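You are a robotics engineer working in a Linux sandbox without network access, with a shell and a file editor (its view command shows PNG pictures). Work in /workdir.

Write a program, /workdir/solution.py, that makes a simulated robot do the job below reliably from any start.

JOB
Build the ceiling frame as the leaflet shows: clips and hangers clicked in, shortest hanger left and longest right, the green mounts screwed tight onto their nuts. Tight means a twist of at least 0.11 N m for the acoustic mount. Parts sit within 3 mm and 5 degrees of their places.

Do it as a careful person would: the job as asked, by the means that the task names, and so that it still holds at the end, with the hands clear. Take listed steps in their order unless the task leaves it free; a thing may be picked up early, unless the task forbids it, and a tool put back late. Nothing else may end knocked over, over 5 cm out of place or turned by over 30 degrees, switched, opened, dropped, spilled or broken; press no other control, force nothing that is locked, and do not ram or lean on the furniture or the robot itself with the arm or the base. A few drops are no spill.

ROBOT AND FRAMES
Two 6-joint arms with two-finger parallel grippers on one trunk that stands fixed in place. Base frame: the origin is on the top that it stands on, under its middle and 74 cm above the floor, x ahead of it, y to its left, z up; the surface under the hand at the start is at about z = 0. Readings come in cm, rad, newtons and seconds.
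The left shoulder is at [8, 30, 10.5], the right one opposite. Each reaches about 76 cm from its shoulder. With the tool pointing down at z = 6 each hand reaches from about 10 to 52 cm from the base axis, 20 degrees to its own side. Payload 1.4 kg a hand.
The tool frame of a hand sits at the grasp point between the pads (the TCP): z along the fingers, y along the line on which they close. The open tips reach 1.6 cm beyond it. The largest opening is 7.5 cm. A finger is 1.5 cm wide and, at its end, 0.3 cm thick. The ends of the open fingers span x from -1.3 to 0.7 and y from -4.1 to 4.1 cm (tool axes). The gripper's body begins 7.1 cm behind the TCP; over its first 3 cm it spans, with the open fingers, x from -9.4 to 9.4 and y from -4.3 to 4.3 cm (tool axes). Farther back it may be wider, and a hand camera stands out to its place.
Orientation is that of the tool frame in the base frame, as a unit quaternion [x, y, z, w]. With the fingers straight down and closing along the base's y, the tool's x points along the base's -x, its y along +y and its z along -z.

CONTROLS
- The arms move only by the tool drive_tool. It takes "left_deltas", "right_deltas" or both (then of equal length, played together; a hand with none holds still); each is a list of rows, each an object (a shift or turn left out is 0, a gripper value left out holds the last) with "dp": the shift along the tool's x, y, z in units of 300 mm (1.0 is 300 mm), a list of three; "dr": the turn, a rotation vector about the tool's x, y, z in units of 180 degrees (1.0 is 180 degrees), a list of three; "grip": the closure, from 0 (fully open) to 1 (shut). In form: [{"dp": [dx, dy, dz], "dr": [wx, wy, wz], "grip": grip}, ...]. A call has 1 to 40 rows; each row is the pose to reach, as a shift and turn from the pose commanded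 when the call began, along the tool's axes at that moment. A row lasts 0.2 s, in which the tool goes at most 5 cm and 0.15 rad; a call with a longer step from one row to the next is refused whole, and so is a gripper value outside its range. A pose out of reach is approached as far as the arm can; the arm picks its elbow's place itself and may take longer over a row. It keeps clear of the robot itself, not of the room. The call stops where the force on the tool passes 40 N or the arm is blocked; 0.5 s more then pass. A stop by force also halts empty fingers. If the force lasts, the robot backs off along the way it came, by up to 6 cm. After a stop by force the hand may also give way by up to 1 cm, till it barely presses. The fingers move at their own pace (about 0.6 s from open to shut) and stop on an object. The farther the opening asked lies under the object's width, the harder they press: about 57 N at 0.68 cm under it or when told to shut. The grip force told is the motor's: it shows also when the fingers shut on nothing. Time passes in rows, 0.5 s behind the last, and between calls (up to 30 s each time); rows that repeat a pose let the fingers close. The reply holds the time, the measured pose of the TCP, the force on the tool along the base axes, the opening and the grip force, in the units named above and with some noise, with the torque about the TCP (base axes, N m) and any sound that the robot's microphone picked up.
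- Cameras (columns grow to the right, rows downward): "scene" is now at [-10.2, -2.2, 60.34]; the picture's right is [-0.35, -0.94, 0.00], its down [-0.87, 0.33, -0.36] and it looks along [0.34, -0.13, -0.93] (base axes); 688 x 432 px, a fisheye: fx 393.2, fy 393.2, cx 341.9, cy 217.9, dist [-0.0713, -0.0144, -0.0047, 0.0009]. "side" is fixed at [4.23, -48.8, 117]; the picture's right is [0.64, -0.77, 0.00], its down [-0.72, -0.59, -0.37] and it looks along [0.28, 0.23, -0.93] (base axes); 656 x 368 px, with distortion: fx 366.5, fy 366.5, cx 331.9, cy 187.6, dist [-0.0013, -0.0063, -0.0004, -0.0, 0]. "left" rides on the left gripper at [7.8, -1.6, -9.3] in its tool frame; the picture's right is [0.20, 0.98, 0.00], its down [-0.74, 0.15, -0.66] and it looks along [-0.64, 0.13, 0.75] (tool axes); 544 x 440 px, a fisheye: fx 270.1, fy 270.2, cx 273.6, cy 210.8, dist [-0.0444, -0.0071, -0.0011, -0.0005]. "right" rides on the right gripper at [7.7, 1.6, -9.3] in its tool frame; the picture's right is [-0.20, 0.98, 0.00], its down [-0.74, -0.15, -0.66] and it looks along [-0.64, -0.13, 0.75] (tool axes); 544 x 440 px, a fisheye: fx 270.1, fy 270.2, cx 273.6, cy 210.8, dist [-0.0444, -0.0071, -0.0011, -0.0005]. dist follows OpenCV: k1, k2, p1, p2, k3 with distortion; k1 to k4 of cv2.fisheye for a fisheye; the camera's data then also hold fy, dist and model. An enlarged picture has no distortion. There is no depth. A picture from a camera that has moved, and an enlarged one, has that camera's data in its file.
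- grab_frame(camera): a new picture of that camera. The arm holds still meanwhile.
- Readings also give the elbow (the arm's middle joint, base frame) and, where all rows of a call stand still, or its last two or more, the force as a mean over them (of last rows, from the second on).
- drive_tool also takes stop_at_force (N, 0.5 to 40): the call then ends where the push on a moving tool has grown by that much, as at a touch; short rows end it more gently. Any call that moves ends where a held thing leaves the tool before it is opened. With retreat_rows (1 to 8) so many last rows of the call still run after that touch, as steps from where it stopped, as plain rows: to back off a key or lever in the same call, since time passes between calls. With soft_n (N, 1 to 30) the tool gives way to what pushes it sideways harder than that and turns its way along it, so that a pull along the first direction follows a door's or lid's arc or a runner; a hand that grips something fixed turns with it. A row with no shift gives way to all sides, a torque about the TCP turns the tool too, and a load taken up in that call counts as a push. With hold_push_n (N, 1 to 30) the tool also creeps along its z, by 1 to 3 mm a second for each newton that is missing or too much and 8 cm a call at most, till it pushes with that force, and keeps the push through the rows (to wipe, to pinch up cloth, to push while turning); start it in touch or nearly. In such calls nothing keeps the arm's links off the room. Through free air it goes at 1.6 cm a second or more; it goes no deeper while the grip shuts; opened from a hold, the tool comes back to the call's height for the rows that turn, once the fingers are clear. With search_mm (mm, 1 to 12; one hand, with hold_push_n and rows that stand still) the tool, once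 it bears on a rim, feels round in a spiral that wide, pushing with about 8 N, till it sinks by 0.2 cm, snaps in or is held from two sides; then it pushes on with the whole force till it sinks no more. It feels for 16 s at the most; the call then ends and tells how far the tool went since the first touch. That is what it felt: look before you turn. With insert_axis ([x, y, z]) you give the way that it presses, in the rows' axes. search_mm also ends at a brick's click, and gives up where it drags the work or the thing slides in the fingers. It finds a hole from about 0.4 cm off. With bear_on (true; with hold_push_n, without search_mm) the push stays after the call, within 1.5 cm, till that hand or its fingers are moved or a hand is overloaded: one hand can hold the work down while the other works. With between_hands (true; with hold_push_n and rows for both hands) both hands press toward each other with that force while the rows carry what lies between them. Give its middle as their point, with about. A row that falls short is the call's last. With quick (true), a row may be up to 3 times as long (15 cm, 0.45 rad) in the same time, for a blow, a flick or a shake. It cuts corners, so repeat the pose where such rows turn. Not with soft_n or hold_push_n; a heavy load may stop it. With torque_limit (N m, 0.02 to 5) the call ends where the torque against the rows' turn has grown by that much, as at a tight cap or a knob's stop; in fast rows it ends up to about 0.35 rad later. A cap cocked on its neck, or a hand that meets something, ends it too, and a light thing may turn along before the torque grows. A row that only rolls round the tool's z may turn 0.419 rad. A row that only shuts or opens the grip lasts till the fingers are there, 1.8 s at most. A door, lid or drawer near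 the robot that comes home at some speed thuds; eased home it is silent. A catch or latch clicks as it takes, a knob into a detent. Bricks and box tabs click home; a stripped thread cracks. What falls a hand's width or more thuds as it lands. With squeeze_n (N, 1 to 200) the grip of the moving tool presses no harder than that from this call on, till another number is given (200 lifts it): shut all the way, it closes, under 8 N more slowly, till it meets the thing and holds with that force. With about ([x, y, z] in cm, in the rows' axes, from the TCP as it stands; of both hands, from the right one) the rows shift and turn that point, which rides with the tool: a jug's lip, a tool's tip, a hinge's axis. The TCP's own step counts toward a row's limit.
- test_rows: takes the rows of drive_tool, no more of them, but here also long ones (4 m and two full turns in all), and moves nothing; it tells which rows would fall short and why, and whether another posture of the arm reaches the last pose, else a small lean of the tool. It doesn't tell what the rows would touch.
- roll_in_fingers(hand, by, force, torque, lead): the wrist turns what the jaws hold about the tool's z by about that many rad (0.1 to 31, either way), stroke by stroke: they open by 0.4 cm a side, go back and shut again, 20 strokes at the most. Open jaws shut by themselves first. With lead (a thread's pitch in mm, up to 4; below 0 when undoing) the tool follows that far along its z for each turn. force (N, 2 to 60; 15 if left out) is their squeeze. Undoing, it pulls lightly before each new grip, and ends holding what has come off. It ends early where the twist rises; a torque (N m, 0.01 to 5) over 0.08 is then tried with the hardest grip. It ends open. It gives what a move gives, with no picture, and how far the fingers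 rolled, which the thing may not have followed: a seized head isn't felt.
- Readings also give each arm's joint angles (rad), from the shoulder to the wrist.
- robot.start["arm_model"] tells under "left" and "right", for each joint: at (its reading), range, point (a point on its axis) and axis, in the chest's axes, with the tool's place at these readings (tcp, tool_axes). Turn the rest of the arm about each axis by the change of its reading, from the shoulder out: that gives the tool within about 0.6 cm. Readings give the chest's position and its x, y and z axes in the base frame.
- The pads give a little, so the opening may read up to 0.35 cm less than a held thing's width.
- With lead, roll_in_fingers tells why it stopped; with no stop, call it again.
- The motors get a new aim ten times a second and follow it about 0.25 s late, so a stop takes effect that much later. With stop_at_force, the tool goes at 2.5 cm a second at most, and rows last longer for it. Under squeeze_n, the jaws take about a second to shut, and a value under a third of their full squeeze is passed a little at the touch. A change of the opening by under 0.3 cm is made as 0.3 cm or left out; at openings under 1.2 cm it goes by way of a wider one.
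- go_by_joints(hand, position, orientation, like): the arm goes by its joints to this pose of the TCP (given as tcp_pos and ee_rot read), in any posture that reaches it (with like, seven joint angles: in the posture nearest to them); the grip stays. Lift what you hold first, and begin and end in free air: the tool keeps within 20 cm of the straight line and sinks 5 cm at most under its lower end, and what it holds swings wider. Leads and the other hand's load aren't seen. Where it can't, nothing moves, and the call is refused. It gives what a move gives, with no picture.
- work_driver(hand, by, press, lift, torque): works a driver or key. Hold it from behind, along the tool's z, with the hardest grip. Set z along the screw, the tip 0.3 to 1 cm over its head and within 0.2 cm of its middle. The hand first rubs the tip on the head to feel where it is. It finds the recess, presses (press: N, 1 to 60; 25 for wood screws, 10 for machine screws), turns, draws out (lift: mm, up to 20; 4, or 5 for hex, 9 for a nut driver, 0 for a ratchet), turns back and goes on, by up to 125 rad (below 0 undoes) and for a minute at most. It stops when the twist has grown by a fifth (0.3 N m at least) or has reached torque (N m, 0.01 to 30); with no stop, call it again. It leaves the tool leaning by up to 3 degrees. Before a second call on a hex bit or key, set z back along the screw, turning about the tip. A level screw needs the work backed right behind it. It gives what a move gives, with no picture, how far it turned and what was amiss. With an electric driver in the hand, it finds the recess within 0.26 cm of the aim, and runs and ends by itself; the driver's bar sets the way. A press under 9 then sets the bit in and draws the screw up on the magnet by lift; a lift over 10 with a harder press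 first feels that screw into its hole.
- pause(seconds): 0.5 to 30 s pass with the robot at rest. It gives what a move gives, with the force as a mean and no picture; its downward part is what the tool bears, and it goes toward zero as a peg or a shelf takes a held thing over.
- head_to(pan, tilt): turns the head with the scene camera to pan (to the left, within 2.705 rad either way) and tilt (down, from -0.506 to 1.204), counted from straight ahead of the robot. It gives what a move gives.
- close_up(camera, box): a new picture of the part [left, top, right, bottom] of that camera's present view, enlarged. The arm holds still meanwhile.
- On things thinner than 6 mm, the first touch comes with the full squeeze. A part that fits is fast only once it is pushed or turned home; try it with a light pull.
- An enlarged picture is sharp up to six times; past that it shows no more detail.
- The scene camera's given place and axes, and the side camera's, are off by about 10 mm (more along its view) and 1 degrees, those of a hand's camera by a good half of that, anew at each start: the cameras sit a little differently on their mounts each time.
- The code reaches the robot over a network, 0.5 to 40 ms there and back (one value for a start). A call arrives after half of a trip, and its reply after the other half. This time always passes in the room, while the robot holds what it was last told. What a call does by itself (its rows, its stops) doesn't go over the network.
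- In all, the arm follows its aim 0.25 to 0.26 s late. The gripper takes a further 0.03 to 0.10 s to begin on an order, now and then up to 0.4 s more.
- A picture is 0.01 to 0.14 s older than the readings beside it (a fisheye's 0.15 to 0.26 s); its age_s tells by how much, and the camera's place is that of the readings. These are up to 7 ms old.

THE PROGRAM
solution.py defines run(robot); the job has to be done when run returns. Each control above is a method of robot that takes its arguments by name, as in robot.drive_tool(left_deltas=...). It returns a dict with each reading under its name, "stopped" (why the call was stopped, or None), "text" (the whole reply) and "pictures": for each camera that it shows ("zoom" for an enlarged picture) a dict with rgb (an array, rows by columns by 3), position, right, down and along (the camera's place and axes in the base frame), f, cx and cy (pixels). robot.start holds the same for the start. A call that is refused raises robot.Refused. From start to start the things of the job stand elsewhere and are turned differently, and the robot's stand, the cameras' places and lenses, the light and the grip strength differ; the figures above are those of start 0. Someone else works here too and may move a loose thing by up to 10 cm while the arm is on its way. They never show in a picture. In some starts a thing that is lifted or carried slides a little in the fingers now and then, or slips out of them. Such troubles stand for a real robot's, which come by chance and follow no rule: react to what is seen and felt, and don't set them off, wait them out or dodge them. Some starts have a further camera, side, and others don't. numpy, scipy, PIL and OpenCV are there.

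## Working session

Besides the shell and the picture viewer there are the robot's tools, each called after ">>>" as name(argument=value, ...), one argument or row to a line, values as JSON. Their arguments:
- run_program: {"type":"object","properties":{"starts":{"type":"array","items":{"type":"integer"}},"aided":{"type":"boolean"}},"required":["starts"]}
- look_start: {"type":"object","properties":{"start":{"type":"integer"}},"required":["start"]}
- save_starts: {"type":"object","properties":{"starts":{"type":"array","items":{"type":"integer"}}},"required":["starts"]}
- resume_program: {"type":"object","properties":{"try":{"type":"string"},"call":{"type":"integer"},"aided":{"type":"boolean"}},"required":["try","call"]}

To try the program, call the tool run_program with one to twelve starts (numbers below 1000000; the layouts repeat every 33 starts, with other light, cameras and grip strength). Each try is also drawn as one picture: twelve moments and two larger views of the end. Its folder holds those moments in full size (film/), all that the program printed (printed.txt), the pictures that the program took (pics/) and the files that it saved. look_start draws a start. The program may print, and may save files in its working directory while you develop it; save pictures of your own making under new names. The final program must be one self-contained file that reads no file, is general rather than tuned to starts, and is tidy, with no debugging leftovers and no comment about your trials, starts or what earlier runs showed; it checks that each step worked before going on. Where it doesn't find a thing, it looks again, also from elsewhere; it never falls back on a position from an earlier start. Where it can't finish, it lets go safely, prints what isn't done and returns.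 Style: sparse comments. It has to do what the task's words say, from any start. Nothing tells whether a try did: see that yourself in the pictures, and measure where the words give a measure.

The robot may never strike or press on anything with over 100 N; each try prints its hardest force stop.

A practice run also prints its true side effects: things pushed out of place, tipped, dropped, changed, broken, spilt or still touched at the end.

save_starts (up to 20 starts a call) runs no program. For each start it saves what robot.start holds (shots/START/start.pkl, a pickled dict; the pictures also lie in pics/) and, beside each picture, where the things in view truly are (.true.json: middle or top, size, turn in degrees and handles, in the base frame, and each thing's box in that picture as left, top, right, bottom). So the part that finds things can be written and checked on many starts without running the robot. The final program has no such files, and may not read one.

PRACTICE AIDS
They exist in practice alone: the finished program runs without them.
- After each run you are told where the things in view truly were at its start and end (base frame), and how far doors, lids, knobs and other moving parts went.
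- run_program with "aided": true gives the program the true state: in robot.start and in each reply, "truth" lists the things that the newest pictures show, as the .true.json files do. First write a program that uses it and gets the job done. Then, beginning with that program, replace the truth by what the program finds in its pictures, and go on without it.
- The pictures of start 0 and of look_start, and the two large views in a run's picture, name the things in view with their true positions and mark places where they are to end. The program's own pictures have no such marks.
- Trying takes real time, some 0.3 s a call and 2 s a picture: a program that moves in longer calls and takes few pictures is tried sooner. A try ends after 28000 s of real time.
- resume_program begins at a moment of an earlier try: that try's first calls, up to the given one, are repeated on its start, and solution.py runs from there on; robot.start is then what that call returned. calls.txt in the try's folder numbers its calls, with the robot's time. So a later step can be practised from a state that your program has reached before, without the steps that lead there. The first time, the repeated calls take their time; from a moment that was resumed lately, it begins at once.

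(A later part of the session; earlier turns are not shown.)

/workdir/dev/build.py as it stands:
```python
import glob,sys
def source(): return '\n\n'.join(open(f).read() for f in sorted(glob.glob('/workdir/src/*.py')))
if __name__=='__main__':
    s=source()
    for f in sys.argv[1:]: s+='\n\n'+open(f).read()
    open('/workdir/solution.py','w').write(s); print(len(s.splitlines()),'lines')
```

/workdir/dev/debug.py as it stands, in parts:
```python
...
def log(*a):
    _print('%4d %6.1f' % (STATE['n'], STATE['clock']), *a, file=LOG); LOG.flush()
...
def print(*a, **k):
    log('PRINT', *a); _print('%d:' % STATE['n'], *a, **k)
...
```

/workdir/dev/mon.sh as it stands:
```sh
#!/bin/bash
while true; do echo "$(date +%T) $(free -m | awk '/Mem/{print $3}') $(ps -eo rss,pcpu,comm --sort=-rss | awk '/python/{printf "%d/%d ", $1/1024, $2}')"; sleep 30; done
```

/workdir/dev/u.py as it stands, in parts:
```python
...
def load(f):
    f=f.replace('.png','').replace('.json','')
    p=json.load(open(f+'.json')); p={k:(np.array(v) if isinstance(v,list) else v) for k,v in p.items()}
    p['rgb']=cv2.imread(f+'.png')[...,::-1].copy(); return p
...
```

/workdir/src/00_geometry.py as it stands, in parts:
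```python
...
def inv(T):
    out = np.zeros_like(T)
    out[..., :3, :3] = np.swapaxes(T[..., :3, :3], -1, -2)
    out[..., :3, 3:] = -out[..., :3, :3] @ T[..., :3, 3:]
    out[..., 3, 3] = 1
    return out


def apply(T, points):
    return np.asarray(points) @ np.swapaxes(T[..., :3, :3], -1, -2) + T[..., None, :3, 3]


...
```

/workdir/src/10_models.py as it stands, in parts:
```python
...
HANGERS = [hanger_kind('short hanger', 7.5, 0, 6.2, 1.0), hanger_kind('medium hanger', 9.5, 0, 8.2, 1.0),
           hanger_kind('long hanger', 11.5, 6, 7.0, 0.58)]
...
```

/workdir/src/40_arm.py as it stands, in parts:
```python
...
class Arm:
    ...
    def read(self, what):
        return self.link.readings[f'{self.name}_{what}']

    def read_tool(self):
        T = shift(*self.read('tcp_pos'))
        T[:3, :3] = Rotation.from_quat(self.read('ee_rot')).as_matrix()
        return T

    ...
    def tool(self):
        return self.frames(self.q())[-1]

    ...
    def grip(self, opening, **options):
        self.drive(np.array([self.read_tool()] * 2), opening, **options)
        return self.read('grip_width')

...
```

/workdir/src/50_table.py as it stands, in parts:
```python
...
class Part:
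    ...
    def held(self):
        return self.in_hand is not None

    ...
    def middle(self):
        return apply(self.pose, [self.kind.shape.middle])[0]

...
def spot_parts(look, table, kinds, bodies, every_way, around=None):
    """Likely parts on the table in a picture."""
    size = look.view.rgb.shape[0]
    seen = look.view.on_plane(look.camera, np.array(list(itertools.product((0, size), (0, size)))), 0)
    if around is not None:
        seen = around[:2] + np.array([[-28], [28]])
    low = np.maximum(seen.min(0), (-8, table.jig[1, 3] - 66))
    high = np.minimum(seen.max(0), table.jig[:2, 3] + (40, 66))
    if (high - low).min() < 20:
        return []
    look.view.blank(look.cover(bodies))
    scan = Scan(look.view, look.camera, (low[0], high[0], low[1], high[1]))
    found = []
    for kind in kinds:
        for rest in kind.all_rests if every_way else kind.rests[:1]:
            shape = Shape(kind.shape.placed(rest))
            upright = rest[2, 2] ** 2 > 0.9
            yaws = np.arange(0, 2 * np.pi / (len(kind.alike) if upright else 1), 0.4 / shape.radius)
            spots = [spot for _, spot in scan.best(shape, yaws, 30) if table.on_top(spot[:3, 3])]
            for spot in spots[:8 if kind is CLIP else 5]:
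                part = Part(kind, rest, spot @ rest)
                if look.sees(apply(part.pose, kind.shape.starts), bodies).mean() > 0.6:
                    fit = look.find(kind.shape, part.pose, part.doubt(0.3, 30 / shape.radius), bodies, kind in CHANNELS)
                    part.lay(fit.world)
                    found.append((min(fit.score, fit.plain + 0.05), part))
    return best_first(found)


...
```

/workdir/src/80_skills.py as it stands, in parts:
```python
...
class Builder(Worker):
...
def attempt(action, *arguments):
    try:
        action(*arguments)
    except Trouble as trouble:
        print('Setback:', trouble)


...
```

>>> run_program(
  starts=[41,29,44,46,6,12],
  aided=true,
)

```text
start 41: the program ran to its end; ended at 240 s after 156 calls; force stops 0; side effects: none; picture: runs/037_start41/film.png
truly, at the start (base frame, cm): long channel middle [33.1, -0.8, 0.9], turned -2.0 degrees; long channel middle [25.0, -8.6, 0.9], turned 178.0 degrees; short channel middle [29.9, 46.7, 0.9], turned 3.0 degrees; short channel middle [33.0, 54.5, 0.9], turned 0.0 degrees; short channel middle [35.6, 62.3, 0.9], turned 0.0 degrees; saddle clip middle [3.7, -12.0, 1.6], turned 140.0 degrees; saddle clip middle [23.5, -21.1, 1.6], turned 131.0 degrees; saddle clip middle [34.6, -22.7, 1.6], turned -13.0 degrees; saddle clip middle [23.2, -32.6, 1.6], turned 111.0 degrees; saddle clip middle [46.2, -11.0, 1.6], turned -27.0 degrees; saddle clip middle [45.6, -27.9, 1.6], turned -44.0 degrees; short hanger middle [34.3, 78.4, 1.3], turned -147.0 degrees; medium hanger middle [50.5, 69.6, 1.3], turned -11.0 degrees; long hanger middle [15.3, 75.2, 1.0], turned -23.0 degrees; acoustic mount middle [46.9, 46.3, 1.5], turned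 -7.0 degrees; acoustic mount middle [62.5, 50.8, 1.5], turned 33.0 degrees
truly, at the end (base frame, cm): long channel middle [33.1, -0.8, 0.9], turned -2.0 degrees; long channel middle [25.0, -8.6, 0.9], turned 178.0 degrees; short channel middle [29.9, 46.7, 0.9], turned 3.0 degrees; short channel middle [33.0, 54.5, 0.9], turned 0.0 degrees; short channel middle [35.6, 62.3, 0.9], turned 0.0 degrees; saddle clip middle [3.7, -12.0, 1.6], turned 140.0 degrees; saddle clip middle [23.5, -21.1, 1.6], turned 131.0 degrees; saddle clip middle [34.6, -22.7, 1.6], turned -13.0 degrees; saddle clip middle [23.2, -32.6, 1.6], turned 111.0 degrees; saddle clip middle [46.2, -11.0, 1.6], turned -27.0 degrees; saddle clip middle [45.6, -27.9, 1.6], turned -44.0 degrees; short hanger middle [34.3, 78.4, 1.3], turned -147.0 degrees; medium hanger middle [50.5, 69.6, 1.3], turned -11.0 degrees; long hanger middle [15.3, 75.2, 1.0], turned -23.0 degrees; acoustic mount middle [46.9, 46.3, 1.5], turned -7.0 degrees; acoustic mount middle [62.5, 50.8, 1.5], turned 33.0 degrees
156: missing [] not in truth ['mount(52,54)']
real 506 s, cpu 128 s

start 29: the program ran to its end; ended at 191 s after 127 calls; force stops 0; side effects: none; picture: runs/037_start29/film.png
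truly, at the start (base frame, cm): long channel middle [31.5, -15.5, 0.9], turned 0.0 degrees; long channel middle [40.9, -23.4, 0.9], turned 0.0 degrees; short channel middle [25.1, 31.5, 0.9], turned 4.0 degrees; short channel middle [24.8, 40.7, 0.9], turned 0.0 degrees; short channel middle [28.0, 47.5, 0.9], turned -1.0 degrees; saddle clip middle [20.0, -26.2, 1.6], turned 93.0 degrees; saddle clip middle [18.8, -43.2, 1.6], turned 95.0 degrees; saddle clip middle [31.3, -34.9, 1.6], turned -13.0 degrees; saddle clip middle [25.5, -46.4, 1.6], turned -73.0 degrees; saddle clip middle [44.3, -34.7, 1.6], turned 122.0 degrees; saddle clip middle [40.5, -47.0, 1.6], turned 7.0 degrees; short hanger middle [33.4, 62.2, 1.3], turned 27.0 degrees; medium hanger middle [46.6, 45.9, 1.3], turned 133.0 degrees; long hanger middle [3.7, 54.9, 1.0], turned -94.0 degrees; acoustic mount middle [53.6, 35.9, 1.5], turned 88.0 degrees; acoustic mount middle [60.7, 37.6, 1.5], turned -28.0 degrees
truly, at the end (base frame, cm): long channel middle [31.5, -15.5, 0.9], turned 0.0 degrees; long channel middle [40.9, -23.4, 0.9], turned 0.0 degrees; short channel middle [25.1, 31.5, 0.9], turned 4.0 degrees; short channel middle [24.8, 40.7, 0.9], turned 0.0 degrees; short channel middle [28.0, 47.5, 0.9], turned -1.0 degrees; saddle clip middle [20.0, -26.2, 1.6], turned 93.0 degrees; saddle clip middle [18.8, -43.2, 1.6], turned 95.0 degrees; saddle clip middle [31.3, -34.9, 1.6], turned -13.0 degrees; saddle clip middle [25.5, -46.4, 1.6], turned -73.0 degrees; saddle clip middle [44.3, -34.7, 1.6], turned 122.0 degrees; saddle clip middle [40.5, -47.0, 1.6], turned 7.0 degrees; short hanger middle [33.4, 62.2, 1.3], turned 27.0 degrees; medium hanger middle [46.6, 45.9, 1.3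], turned 133.0 degrees; long hanger middle [3.7, 54.9, 1.0], turned -94.0 degrees; acoustic mount middle [53.6, 35.9, 1.5], turned 88.0 degrees; acoustic mount middle [60.7, 37.6, 1.5], turned -28.0 degrees
127: missing [] not in truth ['mount(57,47)']
real 385 s, cpu 85 s

start 44: the program ran to its end; ended at 161 s after 115 calls; force stops 0; side effects: none; picture: runs/037_start44/film.png
truly, at the start (base frame, cm): long channel middle [27.4, -24.9, 0.9], turned -6.0 degrees; long channel middle [35.5, -35.9, 0.9], turned 2.0 degrees; short channel middle [34.3, 21.2, 0.9], turned 9.0 degrees; short channel middle [29.7, 29.8, 0.9], turned 2.0 degrees; short channel middle [28.6, 37.1, 0.9], turned 0.0 degrees; saddle clip middle [14.4, -45.7, 1.6], turned -60.0 degrees; saddle clip middle [4.9, -48.1, 1.6], turned 102.0 degrees; saddle clip middle [32.1, -45.5, 1.6], turned -31.0 degrees; saddle clip middle [29.0, -54.7, 1.6], turned -84.0 degrees; saddle clip middle [42.0, -44.6, 1.6], turned 87.0 degrees; saddle clip middle [37.3, -55.7, 1.6], turned -22.0 degrees; short hanger middle [30.4, 48.4, 1.3], turned 153.0 degrees; medium hanger middle [41.0, 46.5, 1.3], turned -171.0 degrees; long hanger middle [14.4, 47.1, 1.0], turned 21.0 degrees; acoustic mount middle [49.7, 23.9, 1.5], turned 87.0 degrees; acoustic mount middle [59.4, 29.3, 1.5], turned -120.0 degrees
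truly, at the end (base frame, cm): long channel middle [27.4, -24.9, 0.9], turned -6.0 degrees; long channel middle [35.5, -35.9, 0.9], turned 2.0 degrees; short channel middle [34.3, 21.2, 0.9], turned 9.0 degrees; short channel middle [29.7, 29.8, 0.9], turned 2.0 degrees; short channel middle [28.6, 37.1, 0.9], turned 0.0 degrees; saddle clip middle [14.4, -45.7, 1.6], turned -60.0 degrees; saddle clip middle [4.9, -48.1, 1.6], turned 102.0 degrees; saddle clip middle [32.1, -45.5, 1.6], turned -31.0 degrees; saddle clip middle [29.0, -54.7, 1.6], turned -84.0 degrees; saddle clip middle [42.0, -44.6, 1.6], turned 87.0 degrees; saddle clip middle [37.3, -55.7, 1.6], turned -22.0 degrees; short hanger middle [30.4, 48.4, 1.3], turned 153.0 degrees; medium hanger middle [41.0, 46.5, 1.3], turned -171.0 degrees; long hanger middle [14.4, 47.1, 1.0], turned 21.0 degrees; acoustic mount middle [49.7, 23.9, 1.5], turned 87.0 degrees; acoustic mount middle [59.4, 29.3, 1.5], turned -120.0 degrees
115: missing [] not in truth ['mount(48,34)']
real 319 s, cpu 64 s

start 46: the program ran to its end; ended at 232 s after 146 calls; force stops 0; side effects: none; picture: runs/037_start46/film.png
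truly, at the start (base frame, cm): long channel middle [21.4, -50.5, 0.9], turned 175.0 degrees; long channel middle [39.5, -59.0, 0.9], turned 178.0 degrees; short channel middle [34.7, -4.1, 0.9], turned 0.0 degrees; short channel middle [35.5, 7.4, 0.9], turned -5.0 degrees; short channel middle [12.2, 2.3, 0.9], turned 69.0 degrees; saddle clip middle [15.2, -60.9, 1.6], turned 20.0 degrees; saddle clip middle [22.9, -72.8, 1.6], turned -39.0 degrees; saddle clip middle [31.4, -68.8, 1.6], turned -92.0 degrees; saddle clip middle [30.7, -76.7, 1.6], turned -92.0 degrees; saddle clip middle [47.1, -71.2, 1.6], turned -99.0 degrees; saddle clip middle [38.3, -67.3, 1.6], turned -92.0 degrees; short hanger middle [44.8, 26.5, 1.3], turned 128.0 degrees; medium hanger middle [44.6, 19.5, 1.3], turned 99.0 degrees; long hanger middle [31.8, 19.6, 1.0], turned 104.0 degrees; acoustic mount middle [54.5, -0.6, 1.5], turned -148.0 degrees; acoustic mount middle [64.5, -0.5, 1.5], turned 57.0 degrees
truly, at the end (base frame, cm): long channel middle [21.4, -50.5, 0.9], turned 175.0 degrees; long channel middle [39.5, -59.0, 0.9], turned 178.0 degrees; short channel middle [34.7, -4.1, 0.9], turned 0.0 degrees; short channel middle [35.5, 7.4, 0.9], turned -5.0 degrees; short channel middle [12.2, 2.3, 0.9], turned 69.0 degrees; saddle clip middle [15.2, -60.9, 1.6], turned 20.0 degrees; saddle clip middle [22.9, -72.8, 1.6], turned -39.0 degrees; saddle clip middle [31.4, -68.8, 1.6], turned -92.0 degrees; saddle clip middle [30.7, -76.7, 1.6], turned -92.0 degrees; saddle clip middle [47.1, -71.2, 1.6], turned -99.0 degrees; saddle clip middle [38.3, -67.3, 1.6], turned -92.0 degrees; short hanger middle [44.8, 26.5, 1.3], turned 128.0 degrees; medium hanger middle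 [44.6, 19.5, 1.3], turned 99.0 degrees; long hanger middle [31.8, 19.6, 1.0], turned 104.0 degrees; acoustic mount middle [54.5, -0.6, 1.5], turned -148.0 degrees; acoustic mount middle [64.5, -0.5, 1.5], turned 57.0 degrees
146: missing [] not in truth ['mount(56,23)']
real 471 s, cpu 119 s

start 6: the program ran to its end; ended at 329 s after 190 calls; force stops 0; side effects: none; picture: runs/037_start6/film.png
truly, at the start (base frame, cm): long channel middle [36.0, -39.8, 0.9], turned 4.0 degrees; long channel middle [52.8, -48.9, 0.9], turned -178.0 degrees; short channel middle [23.7, 39.7, 0.9], turned 6.0 degrees; short channel middle [32.7, 10.6, 0.9], turned -24.0 degrees; short channel middle [33.7, 23.4, 0.9], turned -2.0 degrees; saddle clip middle [14.4, -47.9, 1.6], turned -172.0 degrees; saddle clip middle [12.8, -66.9, 1.6], turned -48.0 degrees; saddle clip middle [37.4, -58.2, 1.6], turned -120.0 degrees; saddle clip middle [32.8, -72.8, 1.6], turned -20.0 degrees; saddle clip middle [55.2, -59.0, 1.6], turned 23.0 degrees; saddle clip middle [28.2, -58.6, 1.6], turned -116.0 degrees; short hanger middle [24.4, 32.2, 3.8], turned 13.0 degrees; medium hanger middle [45.5, 34.3, 1.3], turned -124.0 degrees; long hanger middle [12.6, 17.9, 1.0], turned -161.0 degrees; acoustic mount middle [53.3, 4.8, 1.5], turned -84.0 degrees; acoustic mount middle [60.3, 14.0, 1.5], turned 105.0 degrees
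truly, at the end (base frame, cm): long channel middle [36.0, -39.8, 0.9], turned 4.0 degrees; long channel middle [52.8, -48.9, 0.9], turned -178.0 degrees; short channel middle [23.7, 39.7, 0.9], turned 6.0 degrees; short channel middle [32.7, 10.6, 0.9], turned -24.0 degrees; short channel middle [33.7, 23.4, 0.9], turned -2.0 degrees; saddle clip middle [14.4, -47.9, 1.6], turned -172.0 degrees; saddle clip middle [12.8, -66.9, 1.6], turned -48.0 degrees; saddle clip middle [37.4, -58.2, 1.6], turned -120.0 degrees; saddle clip middle [32.8, -72.8, 1.6], turned -20.0 degrees; saddle clip middle [55.2, -59.0, 1.6], turned 23.0 degrees; saddle clip middle [28.2, -58.6, 1.6], turned -116.0 degrees; short hanger middle [24.4, 32.2, 3.8], turned 13.0 degrees; medium hanger middle [45.5, 34.3, 1.3], turned -124.0 degrees; long hanger middle [12.6, 17.9, 1.0], turned -161.0 degrees; acoustic mount middle [53.3, 4.8, 1.5], turned -84.0 degrees; acoustic mount middle [60.3, 14.0, 1.5], turned 105.0 degrees
190: missing ['short hanger', 'medium hanger', 'long hanger'] not in truth ['mount(64,22)']
real 527 s, cpu 94 s

start 12: the program ran to its end; ended at 237 s after 147 calls; force stops 0; side effects: none; picture: runs/037_start12/film.png
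truly, at the start (base frame, cm): long channel middle [35.6, 0.2, 0.9], turned 0.0 degrees; long channel middle [48.7, -7.9, 0.9], turned -6.0 degrees; short channel middle [31.2, 45.7, 0.9], turned 0.0 degrees; short channel middle [14.0, 55.0, 0.9], turned 3.0 degrees; short channel middle [33.0, 62.5, 0.9], turned -1.0 degrees; saddle clip middle [24.4, -9.9, 1.6], turned 7.0 degrees; saddle clip middle [23.7, -33.7, 1.6], turned -117.0 degrees; saddle clip middle [25.7, -19.2, 1.6], turned -98.0 degrees; saddle clip middle [36.4, -18.1, 1.6], turned -92.0 degrees; saddle clip middle [35.0, -29.0, 1.6], turned -59.0 degrees; saddle clip middle [52.8, -25.3, 1.6], turned -104.0 degrees; short hanger middle [31.7, 72.0, 1.3], turned 84.0 degrees; medium hanger middle [40.2, 71.7, 1.3], turned -159.0 degrees; long hanger middle [19.6, 73.8, 1.0], turned -161.0 degrees; acoustic mount middle [51.8, 53.7, 1.5], turned -57.0 degrees; acoustic mount middle [56.5, 61.9, 1.5], turned 20.0 degrees
truly, at the end (base frame, cm): long channel middle [35.6, 0.2, 0.9], turned 0.0 degrees; long channel middle [48.7, -7.9, 0.9], turned -6.0 degrees; short channel middle [31.2, 45.7, 0.9], turned 0.0 degrees; short channel middle [14.0, 55.0, 0.9], turned 3.0 degrees; short channel middle [33.0, 62.5, 0.9], turned -1.0 degrees; saddle clip middle [24.4, -9.9, 1.6], turned 7.0 degrees; saddle clip middle [23.7, -33.7, 1.6], turned -117.0 degrees; saddle clip middle [25.7, -19.2, 1.6], turned -98.0 degrees; saddle clip middle [36.4, -18.1, 1.6], turned -92.0 degrees; saddle clip middle [35.0, -29.0, 1.6], turned -59.0 degrees; saddle clip middle [52.8, -25.3, 1.6], turned -104.0 degrees; short hanger middle [31.7, 72.0, 1.3], turned 84.0 degrees; medium hanger middle [40.2, 71.7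, 1.3], turned -159.0 degrees; long hanger middle [19.6, 73.8, 1.0], turned -161.0 degrees; acoustic mount middle [51.8, 53.7, 1.5], turned -57.0 degrees; acoustic mount middle [56.5, 61.9, 1.5], turned 20.0 degrees
147: missing [] not in truth ['mount(43,55)']
real 502 s, cpu 129 s
```

```bash
tail -32 /tmp/mon.txt
```

```text
nohup: failed to run command 'setsid': No such file or directory
```

```bash
cd /workdir; nohup dev/mon.sh > /tmp/mon.txt 2>&1 &
cd /workdir && python3 - <<'EOF'
import json
for s in range(33):
    T=json.load(open(f'shots/{s}/pics/000_scene.true.json'))['things']
    o=[(t['name'],t['centre'],t['tilt']) for t in T if abs(t['centre'][2]-{'long channel':.9,'short channel':.9,'saddle clip':1.6,'short hanger':1.3,'medium hanger':1.3,'long hanger':1.0,'acoustic mount':1.5}[t['name']])>0.15 or t['tilt'] not in (0,) and 'hanger' not in t['name']]
    if o or len(T)<16: print(s,len(T),o)
EOF
```

```text
6 16 [('short hanger', [24.4, 32.2, 3.8], 0)]
9 16 [('long hanger', [15.1, 42.2, 0.8], 99)]
25 16 [('short hanger', [32.5, 41.0, 3.8], 0)]
```

```bash
cd /workdir && python3 - <<'EOF'
def sub(p, a, b):
    s=open(p).read(); assert s.count(a)==1,(p,a,s.count(a)); open(p,'w').write(s.replace(a,b))
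sub('src/50_table.py',"kind.all_rests if every_way else kind.rests[:1]:","kind.all_rests if every_way or kind in HANGERS else kind.rests:")
EOF
cat > exp/drop.py <<'EOF'
# practice only: lets a held part fall, to exercise the recovery
import json as _json, os as _os
DROP = {'on': False, 'rng': np.random.default_rng(int(time.time() * 1000) % 100000), 'done': {}}
def layout_of(robot):
    c = np.array([t['centre'][:2] for t in robot.start['truth'][:5]])
    return int(np.argmin([np.abs(np.array([t['centre'][:2] for t in _json.load(open('/workdir/shots/%d/pics/000_scene.true.json' % s))['things'][:5]]) - c).sum() for s in range(33)]))
_drive = Arm.drive
def drive(self, poses, opening=None, origin=None, **options):
    if DROP['on'] and self.held and opening is None and origin is None and not options:
        who = sys._getframe(1).f_code.co_name; name = self.held.kind.family[0].name
        chance = {'follow': 0.3, 'go': 0.03}.get(who, 0) * {'long channel': 0.6, 'clip': 0.6}.get(name, 1) / (1 + 3 * DROP['done'].get(name, 0))
        if DROP['rng'].random() < chance:
            DROP['done'][name] = DROP['done'].get(name, 0) + 1
            _drive(self, poses[:DROP['rng'].integers(1, len(poses) + 1)][:40])
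            print('INJECTED drop of', self.held.kind.name, 'in', who, 'at jig', apply(inv(DROP['w'].table.jig), [self.tool()[:3, 3]])[0].round(0))
            held, self.held = self.held, None
            self.grip(7.5); self.link('pause', seconds=1.0); self.held = held
            return _drive(self, np.array([self.read_tool()] * 2), 0)
    return _drive(self, poses, opening, origin, **options)
Arm.drive = drive
_refind = Builder.refind
def refind(self, part):
    log('REFIND', part.kind.name, part.middle().round(1))
    _refind(self, part)
    log('TRUTH', [(t['centre'], t['yaw'], t['tilt']) for t in STATE['truth'] or [] if part.kind.name.split()[-1] in t['name']])
    log('NOW', [(p.middle().round(1).tolist(), None if p.rest is None else [r is p.rest for r in p.kind.all_rests].index(True)) for p in self.table.loose if p.kind in part.kind.family])
Builder.refind = refind
def _run(robot):
    builder = DROP['w'] = Builder(robot)
    DROP['on'] = layout_of(robot) in DROP_LAYOUTS
    attempt(builder.build)
    undone = [kind.name for kind, _ in builder.table.undone()]
    print('Not done: ' + ', '.join(undone) if undone else 'The ceiling frame is built.')
EOF
echo 'DROP_LAYOUTS = (1, 5, 7, 14)' > exp/which.py; python3 dev/build.py dev/debug.py exp/drop.py exp/which.py
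```

```text
2060 lines
```

>>> run_program(
  starts=[6,9,41,29,1,5,7,14],
  aided=true,
)

```text
start 6: the program ran to its end; ended at 1988 s after 1197 calls; force stops 0; side effects: none; picture: runs/038_start6/film.png
truly, at the start (base frame, cm): long channel middle [36.0, -39.8, 0.9], turned 4.0 degrees; long channel middle [52.8, -48.9, 0.9], turned -178.0 degrees; short channel middle [23.7, 39.7, 0.9], turned 6.0 degrees; short channel middle [32.7, 10.6, 0.9], turned -24.0 degrees; short channel middle [33.7, 23.4, 0.9], turned -2.0 degrees; saddle clip middle [14.4, -47.9, 1.6], turned -172.0 degrees; saddle clip middle [12.8, -66.9, 1.6], turned -48.0 degrees; saddle clip middle [37.4, -58.2, 1.6], turned -120.0 degrees; saddle clip middle [32.8, -72.8, 1.6], turned -20.0 degrees; saddle clip middle [55.2, -59.0, 1.6], turned 23.0 degrees; saddle clip middle [28.2, -58.6, 1.6], turned -116.0 degrees; short hanger middle [24.4, 32.2, 3.8], turned 13.0 degrees; medium hanger middle [45.5, 34.3, 1.3], turned -124.0 degrees; long hanger middle [12.6, 17.9, 1.0], turned -161.0 degrees; acoustic mount middle [53.3, 4.8, 1.5], turned -84.0 degrees; acoustic mount middle [60.3, 14.0, 1.5], turned 105.0 degrees
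truly, at the end (base frame, cm): long channel middle [28.8, -17.0, 2.1], turned 90.0 degrees; long channel middle [43.2, -17.0, 2.1], turned -90.0 degrees; short channel middle [36.0, -27.5, 3.9], turned 0.0 degrees; short channel middle [36.0, -6.5, 3.9], turned 0.0 degrees; short channel middle [36.0, -17.0, 3.9], turned 180.0 degrees; saddle clip middle [28.9, -27.5, 3.5], turned -89.0 degrees; saddle clip middle [28.8, -6.5, 3.5], turned 91.0 degrees; saddle clip middle [43.2, -27.5, 3.5], turned -89.0 degrees; saddle clip middle [43.2, -17.0, 3.5], turned 90.0 degrees; saddle clip middle [43.2, -6.5, 3.5], turned 91.0 degrees; saddle clip middle [28.8, -17.0, 3.5], turned -90.0 degrees; short hanger middle [36.0, -6.5, 7.0], turned 0.0 degrees; medium hanger middle [36.0, -17.0, 8.0], turned 0.0 degrees; long hanger middle [36.0, -27.5, 9.0], turned -1.0 degrees; acoustic mount middle [36.0, -6.5, 11.0], turned -65.0 degrees; acoustic mount middle [36.0, -17.0, 13.0], turned 103.0 degrees
122: Setback: the long channel is gone
316: Setback: the short channel does not go in
562: Setback: the short hanger is gone
696: Setback: the fingers do not get to the long hanger
702: Setback: the fingers do not get to the long hanger
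708: Setback: the fingers do not get to the long hanger
714: Setback: the fingers do not get to the long hanger
720: Setback: the fingers do not get to the long hanger
1197: The ceiling frame is built.
real 3255 s, cpu 247 s

start 9: the program ran to its end; ended at 1996 s after 1186 calls; force stops 0; side effects: none; picture: runs/038_start9/film.png
truly, at the start (base frame, cm): long channel middle [30.3, -39.6, 0.9], turned -6.0 degrees; long channel middle [41.2, -48.8, 0.9], turned -178.0 degrees; short channel middle [27.7, 5.0, 0.9], turned -3.0 degrees; short channel middle [30.8, 13.6, 0.9], turned -7.0 degrees; short channel middle [26.2, 25.6, 0.9], turned -2.0 degrees; saddle clip middle [18.6, -51.4, 1.6], turned 78.0 degrees; saddle clip middle [7.9, -57.1, 1.6], turned 33.0 degrees; saddle clip middle [32.6, -60.0, 1.6], turned -84.0 degrees; saddle clip middle [34.8, -69.7, 1.6], turned 29.0 degrees; saddle clip middle [48.9, -59.3, 1.6], turned -84.0 degrees; saddle clip middle [44.7, -68.7, 1.6], turned -132.0 degrees; short hanger middle [35.5, 36.5, 1.3], turned -17.0 degrees; medium hanger middle [50.6, 35.7, 1.3], turned 19.0 degrees; long hanger middle [15.1, 42.2, 0.8], turned 53.0 degrees; acoustic mount middle [46.9, 7.5, 1.5], turned -74.0 degrees; acoustic mount middle [53.7, 16.1, 1.5], turned -68.0 degrees
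truly, at the end (base frame, cm): long channel middle [28.8, -16.9, 2.1], turned 90.0 degrees; long channel middle [43.2, -17.0, 2.1], turned -90.0 degrees; short channel middle [36.0, -27.5, 3.9], turned 0.0 degrees; short channel middle [36.0, -17.0, 3.9], turned 0.0 degrees; short channel middle [36.0, -6.5, 3.9], turned 0.0 degrees; saddle clip middle [28.8, -16.9, 3.5], turned 90.0 degrees; saddle clip middle [28.8, -27.4, 3.5], turned 91.0 degrees; saddle clip middle [28.8, -6.4, 3.5], turned -89.0 degrees; saddle clip middle [43.1, -27.5, 3.5], turned 90.0 degrees; saddle clip middle [43.2, -17.0, 3.5], turned -90.0 degrees; saddle clip middle [43.2, -6.5, 3.5], turned -90.0 degrees; short hanger middle [36.0, -6.5, 7.0], turned 0.0 degrees; medium hanger middle [36.0, -17.0, 8.0], turned -1.0 degrees; long hanger middle [36.0, -27.5, 9.0], turned 0.0 degrees; acoustic mount middle [36.0, -6.5, 11.0], turned -59.0 degrees; acoustic mount middle [36.0, -17.0, 13.0], turned -72.0 degrees
257: Setback: the short channel is gone
535: Setback: the clip does not go in
739: Setback: the left hand has met something
749: Setback: the left hand has met something
1117: Setback: the mount does not go in
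1186: The ceiling frame is built.
real 3367 s, cpu 297 s

start 41: the program ran to its end; ended at 1273 s after 842 calls; force stops 0; side effects: none; picture: runs/038_start41/film.png
truly, at the start (base frame, cm): long channel middle [33.1, -0.8, 0.9], turned -2.0 degrees; long channel middle [25.0, -8.6, 0.9], turned 178.0 degrees; short channel middle [29.9, 46.7, 0.9], turned 3.0 degrees; short channel middle [33.0, 54.5, 0.9], turned 0.0 degrees; short channel middle [35.6, 62.3, 0.9], turned 0.0 degrees; saddle clip middle [3.7, -12.0, 1.6], turned 140.0 degrees; saddle clip middle [23.5, -21.1, 1.6], turned 131.0 degrees; saddle clip middle [34.6, -22.7, 1.6], turned -13.0 degrees; saddle clip middle [23.2, -32.6, 1.6], turned 111.0 degrees; saddle clip middle [46.2, -11.0, 1.6], turned -27.0 degrees; saddle clip middle [45.6, -27.9, 1.6], turned -44.0 degrees; short hanger middle [34.3, 78.4, 1.3], turned -147.0 degrees; medium hanger middle [50.5, 69.6, 1.3], turned -11.0 degrees; long hanger middle [15.3, 75.2, 1.0], turned -23.0 degrees; acoustic mount middle [46.9, 46.3, 1.5], turned -7.0 degrees; acoustic mount middle [62.5, 50.8, 1.5], turned 33.0 degrees
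truly, at the end (base frame, cm): long channel middle [43.1, 23.0, 2.1], turned -90.0 degrees; long channel middle [28.8, 23.0, 2.1], turned 90.0 degrees; short channel middle [36.0, 33.5, 3.9], turned 0.0 degrees; short channel middle [36.0, 23.0, 3.9], turned 0.0 degrees; short channel middle [36.0, 12.5, 3.9], turned 0.0 degrees; saddle clip middle [3.7, -12.0, 1.6], turned 140.0 degrees; saddle clip middle [28.8, 33.5, 3.5], turned 90.0 degrees; saddle clip middle [28.8, 23.0, 3.5], turned 90.0 degrees; saddle clip middle [28.8, 12.5, 3.5], turned -90.0 degrees; saddle clip middle [43.1, 23.0, 3.5], turned 90.0 degrees; saddle clip middle [43.1, 33.5, 3.5], turned 89.0 degrees; short hanger middle [34.3, 78.4, 1.3], turned -147.0 degrees; medium hanger middle [50.5, 69.6, 1.3], turned -11.0 degrees; long hanger middle [15.3, 75.2, 1.0], turned -23.0 degrees; acoustic mount middle [46.9, 46.3, 1.5], turned -7.0 degrees; acoustic mount middle [62.5, 50.8, 1.5], turned 33.0 degrees
209: Setback: the long channel does not lie in its place
246: Setback: the long channel does not go in
276: Setback: the long channel does not lie in its place
303: Setback: the long channel does not go in
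340: Setback: the long channel is gone
745: Setback: no clear way for the arm
746: Setback: no clear way for the arm
747: Setback: no clear way for the arm
748: Setback: no clear way for the arm
749: Setback: no clear way for the arm
755: Setback: the fingers do not get to the clip
757: Setback: no clear way for the arm
763: Setback: the fingers do not get to the clip
764: Setback: no clear way for the arm
770: Setback: the fingers do not get to the clip
771: Setback: no clear way for the arm
772: Setback: no clear way for the arm
773: Setback: no clear way for the arm
774: Setback: no clear way for the arm
775: Setback: no clear way for the arm
776: Setback: no clear way for the arm
777: Setback: no clear way for the arm
778: Setback: no clear way for the arm
784: Setback: the fingers do not get to the clip
785: Setback: no clear way for the arm
791: Setback: the fingers do not get to the clip
792: Setback: no clear way for the arm
798: Setback: the fingers do not get to the clip
799: Setback: no clear way for the arm
805: Setback: the fingers do not get to the clip
806: Setback: no clear way for the arm
812: Setback: the fingers do not get to the clip
813: Setback: no clear way for the arm
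819: Setback: the fingers do not get to the clip
820: Setback: no clear way for the arm
826: Setback: the fingers do not get to the clip
827: Setback: no clear way for the arm
833: Setback: the fingers do not get to the clip
834: Setback: no clear way for the arm
840: Setback: the fingers do not get to the clip
841: Setback: no clear way for the arm
842: Not done: clip, short hanger, medium hanger, long hanger, mount, mount, mount
real 2400 s, cpu 394 s

start 29: the program ran to its end; ended at 1857 s after 1103 calls; force stops 0; side effects: none; picture: runs/038_start29/film.png
truly, at the start (base frame, cm): long channel middle [31.5, -15.5, 0.9], turned 0.0 degrees; long channel middle [40.9, -23.4, 0.9], turned 0.0 degrees; short channel middle [25.1, 31.5, 0.9], turned 4.0 degrees; short channel middle [24.8, 40.7, 0.9], turned 0.0 degrees; short channel middle [28.0, 47.5, 0.9], turned -1.0 degrees; saddle clip middle [20.0, -26.2, 1.6], turned 93.0 degrees; saddle clip middle [18.8, -43.2, 1.6], turned 95.0 degrees; saddle clip middle [31.3, -34.9, 1.6], turned -13.0 degrees; saddle clip middle [25.5, -46.4, 1.6], turned -73.0 degrees; saddle clip middle [44.3, -34.7, 1.6], turned 122.0 degrees; saddle clip middle [40.5, -47.0, 1.6], turned 7.0 degrees; short hanger middle [33.4, 62.2, 1.3], turned 27.0 degrees; medium hanger middle [46.6, 45.9, 1.3], turned 133.0 degrees; long hanger middle [3.7, 54.9, 1.0], turned -94.0 degrees; acoustic mount middle [53.6, 35.9, 1.5], turned 88.0 degrees; acoustic mount middle [60.7, 37.6, 1.5], turned -28.0 degrees
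truly, at the end (base frame, cm): long channel middle [23.7, 8.0, 2.1], turned 90.0 degrees; long channel middle [38.2, 7.9, 2.1], turned 90.0 degrees; short channel middle [31.0, -2.5, 3.9], turned 0.0 degrees; short channel middle [31.0, 18.5, 3.9], turned 0.0 degrees; short channel middle [31.0, 8.0, 3.9], turned 0.0 degrees; saddle clip middle [38.2, 18.4, 3.5], turned 90.0 degrees; saddle clip middle [23.7, 8.0, 3.5], turned 91.0 degrees; saddle clip middle [23.8, 18.5, 3.5], turned 89.0 degrees; saddle clip middle [23.7, -2.5, 3.5], turned -90.0 degrees; saddle clip middle [38.2, -2.6, 3.5], turned 91.0 degrees; saddle clip middle [38.2, 7.9, 3.5], turned 90.0 degrees; short hanger middle [31.0, 18.5, 7.0], turned 180.0 degrees; medium hanger middle [31.0, 8.0, 8.0], turned 180.0 degrees; long hanger middle [31.0, -2.5, 9.0], turned -180.0 degrees; acoustic mount middle [31.0, 18.5, 11.0], turned 111.0 degrees; acoustic mount middle [31.0, 8.0, 13.0], turned -25.0 degrees
730: Setback: no clear way for the arm
731: Setback: no clear way for the arm
732: Setback: no clear way for the arm
733: Setback: no clear way for the arm
1012: Setback: the fingers do not get to the mount
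1103: The ceiling frame is built.
real 3257 s, cpu 275 s

start 1: the program ran to its end; ended at 2827 s after 2134 calls; force stops 0; side effects: none; picture: runs/038_start1/film.png
truly, at the start (base frame, cm): long channel middle [34.2, -10.5, 0.9], turned 1.0 degrees; long channel middle [41.4, -18.5, 0.9], turned -1.0 degrees; short channel middle [33.6, 36.3, 0.9], turned -170.0 degrees; short channel middle [33.0, 44.5, 0.9], turned 0.0 degrees; short channel middle [34.4, 52.5, 0.9], turned 1.0 degrees; saddle clip middle [18.7, -22.0, 1.6], turned -61.0 degrees; saddle clip middle [20.5, -32.0, 1.6], turned 116.0 degrees; saddle clip middle [36.3, -28.9, 1.6], turned -138.0 degrees; saddle clip middle [38.1, -40.7, 1.6], turned 128.0 degrees; saddle clip middle [47.3, -30.7, 1.6], turned -58.0 degrees; saddle clip middle [55.9, -36.6, 1.6], turned -77.0 degrees; short hanger middle [25.0, 62.0, 1.3], turned -46.0 degrees; medium hanger middle [43.0, 65.0, 1.3], turned 128.0 degrees; long hanger middle [13.9, 63.4, 1.0], turned 32.0 degrees; acoustic mount middle [49.8, 34.4, 1.5], turned -90.0 degrees; acoustic mount middle [54.6, 46.3, 1.5], turned -110.0 degrees
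truly, at the end (base frame, cm): long channel middle [28.8, 13.0, 2.1], turned 90.0 degrees; long channel middle [43.1, 13.0, 2.1], turned -90.0 degrees; short channel middle [36.0, 23.5, 3.9], turned 180.0 degrees; short channel middle [36.0, 12.9, 3.9], turned 0.0 degrees; short channel middle [36.0, 2.5, 3.9], turned 0.0 degrees; saddle clip middle [43.1, 13.0, 3.5], turned -90.0 degrees; saddle clip middle [43.1, 23.5, 3.5], turned -90.0 degrees; saddle clip middle [28.8, 2.5, 3.5], turned -89.0 degrees; saddle clip middle [12.1, 49.8, 1.6], turned -24.0 degrees; saddle clip middle [28.5, 18.0, 3.8], turned 90.0 degrees; saddle clip middle [43.1, 2.5, 3.5], turned -90.0 degrees; short hanger middle [25.0, 62.0, 1.3], turned -46.0 degrees; medium hanger middle [43.0, 65.0, 1.3], turned 128.0 degrees; long hanger middle [13.9, 63.4, 1.0], turned 32.0 degrees; acoustic mount middle [49.8, 34.4, 1.5], turned -90.0 degrees; acoustic mount middle [54.6, 46.3, 1.5], turned -110.0 degrees
196: INJECTED drop of long channel in follow at jig [  3. -31.   6.]
199: Setback: the long channel is gone
327: Setback: the short channel is gone
342: Setback: the short channel is gone
398: Setback: the short channel does not go in
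455: INJECTED drop of clip in follow at jig [  8. -21.  12.]
458: Setback: the clip is gone
518: INJECTED drop of clip in follow at jig [-7.  5. 11.]
521: Setback: the clip is gone
638: Setback: the clip is gone
656: Setback: the clip is gone
883: Setback: the clip is gone
1024: Setback: the clip is gone
1030: Setback: the clip is gone
1039: Setback: the clip is gone
1305: Setback: the clip does not go in
1318: Setback: the clip does not go in
1358: Setback: the clip does not go in
1422: Setback: the left hand has met something
1434: Setback: the clip does not go in
1440: Setback: the left hand has met something
1447: Setback: the left hand has met something
1500: Setback: the clip is gone
1713: Setback: no way is found to bring the clip to its place
1716: Setback: no way is found to bring the clip to its place
1719: Setback: no way is found to bring the clip to its place
1722: Setback: no way is found to bring the clip to its place
1725: Setback: no way is found to bring the clip to its place
1730: Setback: no way is found to bring the clip to its place
1735: Setback: no way is found to bring the clip to its place
2010: Setback: the left hand has met something
2018: Setback: no way is found to bring the clip to its place
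2134: Not done: clip, clip, short hanger, medium hanger, long hanger, mount, mount, mount
real 4644 s, cpu 1115 s

start 5: the program ran to its end; ended at 3018 s after 1696 calls; force stops 0; side effects: none; picture: runs/038_start5/film.png
truly, at the start (base frame, cm): long channel middle [33.5, 0.8, 0.9], turned -176.0 degrees; long channel middle [36.5, -8.5, 0.9], turned 1.0 degrees; short channel middle [23.3, 44.8, 0.9], turned 6.0 degrees; short channel middle [20.1, 54.9, 0.9], turned -3.0 degrees; short channel middle [33.0, 62.5, 0.9], turned -1.0 degrees; saddle clip middle [13.4, -4.8, 1.6], turned -55.0 degrees; saddle clip middle [28.4, -32.3, 1.6], turned -46.0 degrees; saddle clip middle [31.4, -20.9, 1.6], turned -72.0 degrees; saddle clip middle [37.3, -33.9, 1.6], turned 174.0 degrees; saddle clip middle [49.5, -19.2, 1.6], turned 165.0 degrees; saddle clip middle [51.9, -28.7, 1.6], turned 179.0 degrees; short hanger middle [41.1, 75.4, 1.3], turned 67.0 degrees; medium hanger middle [52.0, 72.7, 1.3], turned 24.0 degrees; long hanger middle [23.0, 74.5, 1.0], turned 82.0 degrees; acoustic mount middle [41.3, 48.1, 1.5], turned 75.0 degrees; acoustic mount middle [61.7, 49.4, 1.5], turned 104.0 degrees
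truly, at the end (base frame, cm): long channel middle [43.1, 23.1, 2.1], turned -90.0 degrees; long channel middle [28.8, 22.9, 2.1], turned 90.0 degrees; short channel middle [35.9, 33.5, 3.9], turned 0.0 degrees; short channel middle [36.0, 23.0, 3.9], turned 0.0 degrees; short channel middle [36.0, 12.5, 3.9], turned 0.0 degrees; saddle clip middle [28.8, 33.4, 3.5], turned 89.0 degrees; saddle clip middle [28.8, 22.9, 3.5], turned 89.0 degrees; saddle clip middle [43.1, 33.6, 3.5], turned -90.0 degrees; saddle clip middle [28.8, 12.4, 3.5], turned -90.0 degrees; saddle clip middle [43.1, 23.1, 3.5], turned -91.0 degrees; saddle clip middle [43.1, 12.6, 3.5], turned -90.0 degrees; short hanger middle [35.9, 33.5, 7.0], turned 0.0 degrees; medium hanger middle [35.3, 10.4, 5.9], turned 171.0 degrees; long hanger middle [23.0, 74.5, 1.0], turned 82.0 degrees; acoustic mount middle [41.3, 48.1, 1.5], turned 75.0 degrees; acoustic mount middle [61.7, 49.4, 1.5], turned 104.0 degrees
182: INJECTED drop of long channel in go at jig [ -4. -22.   5.]
185: Setback: the long channel is gone
206: INJECTED drop of long channel in go at jig [-7.  1.  5.]
209: Setback: the long channel is gone
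606: INJECTED drop of clip in go at jig [ 15. -52.   5.]
613: INJECTED drop of clip in follow at jig [-20. -21.   8.]
616: Setback: the clip is gone
745: Setback: the clip is gone
848: INJECTED drop of short hanger in follow at jig [ 6. 54.  3.]
851: Setback: the short hanger is gone
997: INJECTED drop of medium hanger in follow at jig [ -8. -11.  16.]
1000: Setback: the medium hanger is gone
1696: Not done: medium hanger, long hanger, mount, mount, mount
real 5061 s, cpu 1601 s

start 7: the program ran to its end; ended at 1081 s after 653 calls; force stops 0; side effects: none; picture: runs/038_start7/film.png
truly, at the start (base frame, cm): long channel middle [21.0, -17.8, 0.9], turned -14.0 degrees; long channel middle [43.9, -28.9, 0.9], turned 0.0 degrees; short channel middle [33.9, 25.4, 0.9], turned 6.0 degrees; short channel middle [33.0, 34.5, 0.9], turned 0.0 degrees; short channel middle [38.2, 46.0, 0.9], turned 176.0 degrees; saddle clip middle [21.5, -39.0, 1.6], turned 3.0 degrees; saddle clip middle [10.8, -46.8, 1.6], turned -96.0 degrees; saddle clip middle [29.6, -41.3, 1.6], turned -129.0 degrees; saddle clip middle [27.5, -50.3, 1.6], turned -108.0 degrees; saddle clip middle [44.2, -47.2, 1.6], turned 171.0 degrees; saddle clip middle [53.5, -51.2, 1.6], turned 176.0 degrees; short hanger middle [34.5, 53.2, 1.3], turned -174.0 degrees; medium hanger middle [54.2, 55.1, 1.3], turned 148.0 degrees; long hanger middle [18.5, 47.1, 1.0], turned -121.0 degrees; acoustic mount middle [50.9, 30.4, 1.5], turned -71.0 degrees; acoustic mount middle [60.0, 32.5, 1.5], turned 45.0 degrees
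truly, at the end (base frame, cm): long channel middle [28.8, 2.9, 2.1], turned 90.0 degrees; long channel middle [43.2, 3.1, 2.1], turned 90.0 degrees; short channel middle [36.1, 3.0, 3.9], turned 0.0 degrees; short channel middle [36.0, 13.5, 3.9], turned 0.0 degrees; short channel middle [36.0, -7.5, 3.9], turned -180.0 degrees; saddle clip middle [21.5, -39.0, 1.6], turned 3.0 degrees; saddle clip middle [10.8, -46.8, 1.6], turned -96.0 degrees; saddle clip middle [29.7, -9.7, 4.1], turned -103.0 degrees; saddle clip middle [27.5, -50.3, 1.6], turned -108.0 degrees; saddle clip middle [44.2, -47.2, 1.6], turned 171.0 degrees; saddle clip middle [53.5, -51.2, 1.6], turned 176.0 degrees; short hanger middle [34.5, 53.2, 1.3], turned -174.0 degrees; medium hanger middle [54.2, 55.1, 1.3], turned 148.0 degrees; long hanger middle [18.5, 47.1, 1.0], turned -121.0 degrees; acoustic mount middle [50.9, 30.4, 1.5], turned -71.0 degrees; acoustic mount middle [60.0, 32.5, 1.5], turned 45.0 degrees
203: Setback: the long channel does not go in
208: Setback: the right arm falls short
210: INJECTED drop of long channel in follow at jig [  1. -30.  12.]
213: Setback: the long channel is gone
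250: Setback: the long channel does not go in
409: INJECTED drop of clip in follow at jig [ -5. -13.  10.]
412: Setback: the clip is gone
556: Setback: no way is found to bring the clip to its place
559: Setback: no way is found to bring the clip to its place
562: Setback: no way is found to bring the clip to its place
565: Setback: no way is found to bring the clip to its place
568: Setback: no way is found to bring the clip to its place
571: Setback: no way is found to bring the clip to its place
574: Setback: no way is found to bring the clip to its place
577: Setback: no way is found to bring the clip to its place
580: Setback: no way is found to bring the clip to its place
583: Setback: no way is found to bring the clip to its place
586: Setback: no way is found to bring the clip to its place
589: Setback: no way is found to bring the clip to its place
592: Setback: no way is found to bring the clip to its place
595: Setback: no way is found to bring the clip to its place
598: Setback: no way is found to bring the clip to its place
601: Setback: no way is found to bring the clip to its place
604: Setback: no way is found to bring the clip to its place
607: Setback: no way is found to bring the clip to its place
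610: Setback: no way is found to bring the clip to its place
613: Setback: no way is found to bring the clip to its place
616: Setback: no way is found to bring the clip to its place
619: Setback: no way is found to bring the clip to its place
622: Setback: no way is found to bring the clip to its place
625: Setback: no way is found to bring the clip to its place
628: Setback: no way is found to bring the clip to its place
631: Setback: no way is found to bring the clip to its place
634: Setback: no way is found to bring the clip to its place
637: Setback: no way is found to bring the clip to its place
640: Setback: no way is found to bring the clip to its place
643: Setback: no way is found to bring the clip to its place
646: Setback: no way is found to bring the clip to its place
649: Setback: no way is found to bring the clip to its place
652: Setback: no way is found to bring the clip to its place
653: Not done: clip, clip, clip, clip, clip, clip, short hanger, medium hanger, long hanger, mount, mount, mount
real 1896 s, cpu 451 s

start 14: the program ran to its end; ended at 2221 s after 1485 calls; force stops 1, the hardest at 40 N; side effects: none; picture: runs/038_start14/film.png
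truly, at the start (base frame, cm): long channel middle [31.4, -30.5, 0.9], turned 4.0 degrees; long channel middle [47.7, -38.7, 0.9], turned 177.0 degrees; short channel middle [16.2, 14.5, 0.9], turned -175.0 degrees; short channel middle [34.5, 22.4, 0.9], turned 0.0 degrees; short channel middle [28.3, 30.8, 0.9], turned 3.0 degrees; saddle clip middle [18.2, -47.8, 1.6], turned -111.0 degrees; saddle clip middle [26.4, -52.0, 1.6], turned 93.0 degrees; saddle clip middle [26.3, -42.9, 1.6], turned -3.0 degrees; saddle clip middle [28.3, -63.3, 1.6], turned -11.0 degrees; saddle clip middle [55.0, -50.9, 1.6], turned 103.0 degrees; saddle clip middle [41.0, -61.8, 1.6], turned 8.0 degrees; short hanger middle [35.8, 39.8, 1.3], turned 88.0 degrees; medium hanger middle [33.6, 48.9, 1.3], turned 153.0 degrees; long hanger middle [17.4, 42.6, 1.0], turned -124.0 degrees; acoustic mount middle [50.0, 16.2, 1.5], turned -94.0 degrees; acoustic mount middle [56.9, 19.8, 1.5], turned -29.0 degrees
truly, at the end (base frame, cm): 
166: INJECTED drop of long channel in go at jig [ 7. -1.  5.]
437: INJECTED drop of clip in follow at jig [ 15. -35.  10.]
440: Setback: the clip is gone
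837: INJECTED drop of short hanger in go at jig [-0. 49.  6.]
840: Setback: the short hanger is gone
951: Setback: the medium hanger is gone
1007: INJECTED drop of long hanger in go at jig [-3. 24.  5.]
1010: Setback: the long hanger is gone
1298: INJECTED drop of mount in follow at jig [-4. -6. 19.]
1301: Setback: the mount is gone
1315: Setback: the mount is gone
1332: Setback: the mount is not seen in the fingers
1348: Setback: the mount is gone
1362: Setback: the mount is gone
1371: Setback: the mount is gone
1385: Setback: the fingers do not get to the mount
1390: Setback: the mount is gone
1400: Setback: the mount is gone
1406: Setback: the mount is gone
1412: Setback: the mount is gone
1418: Setback: the mount is gone
1431: Setback: the right hand has met something
1435: Setback: the mount is gone
1446: Setback: the mount is gone
1461: Setback: the mount is gone
1476: Setback: the mount is gone
1484: Setback: no way is found to bring the mount to its place
1485: Not done: mount, mount
real 3616 s, cpu 545 s
```

```bash
awk 'NR%12==0' /tmp/mon.txt | cut -c1-150 | tail -24
```

```text
08:25:00 1607 206/24 204/19 201/25 201/22 201/24 199/24 197/23 165/19 16/0 16/0 16/0 16/0 16/0 16/0 16/0 16/0 15/0 
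08:31:00 1628 211/25 209/23 208/20 206/24 205/14 190/22 179/17 156/15 17/0 16/0 16/0 16/0 16/0 16/0 16/0 16/0 15/0 
08:37:01 1592 212/20 208/15 206/19 188/14 186/22 184/17 184/11 157/11 17/0 16/0 16/0 16/0 16/0 16/0 16/0 16/0 15/0 
08:43:01 1608 231/16 211/17 208/12 207/16 190/9 186/18 185/13 130/13 17/0 16/0 16/0 16/0 16/0 16/0 16/0 16/0 15/0 
08:49:02 1615 232/9 224/22 207/14 195/18 193/15 187/15 169/11 144/12 17/0 16/0 16/0 16/0 16/0 16/0 16/0 16/0 15/0 
08:55:02 1457 229/9 205/20 194/14 181/15 174/13 173/11 162/11 16/0 16/0 16/0 16/0 16/0 16/0 16/0 15/0 
09:01:03 1242 231/8 200/20 191/14 179/10 159/14 154/10 16/0 16/0 16/0 16/0 16/0 16/0 15/0 
09:07:03 1352 233/21 220/8 204/10 197/16 181/9 175/14 16/0 16/0 16/0 16/0 16/0 16/0 15/0 
09:13:03 1329 230/8 223/20 210/21 197/7 164/12 158/9 16/0 16/0 16/0 16/0 16/0 16/0 15/0 
09:19:04 867 228/23 213/20 180/14 16/0 16/0 16/0 15/0 
09:25:04 730 250/26 213/21 16/0 16/0 15/0 
09:31:05 741 239/28 217/23 16/0 16/0 15/0 
09:37:06 797 259/23 240/29 16/0 16/0 15/0 
09:43:07 564 257/31 16/0 15/0 
```

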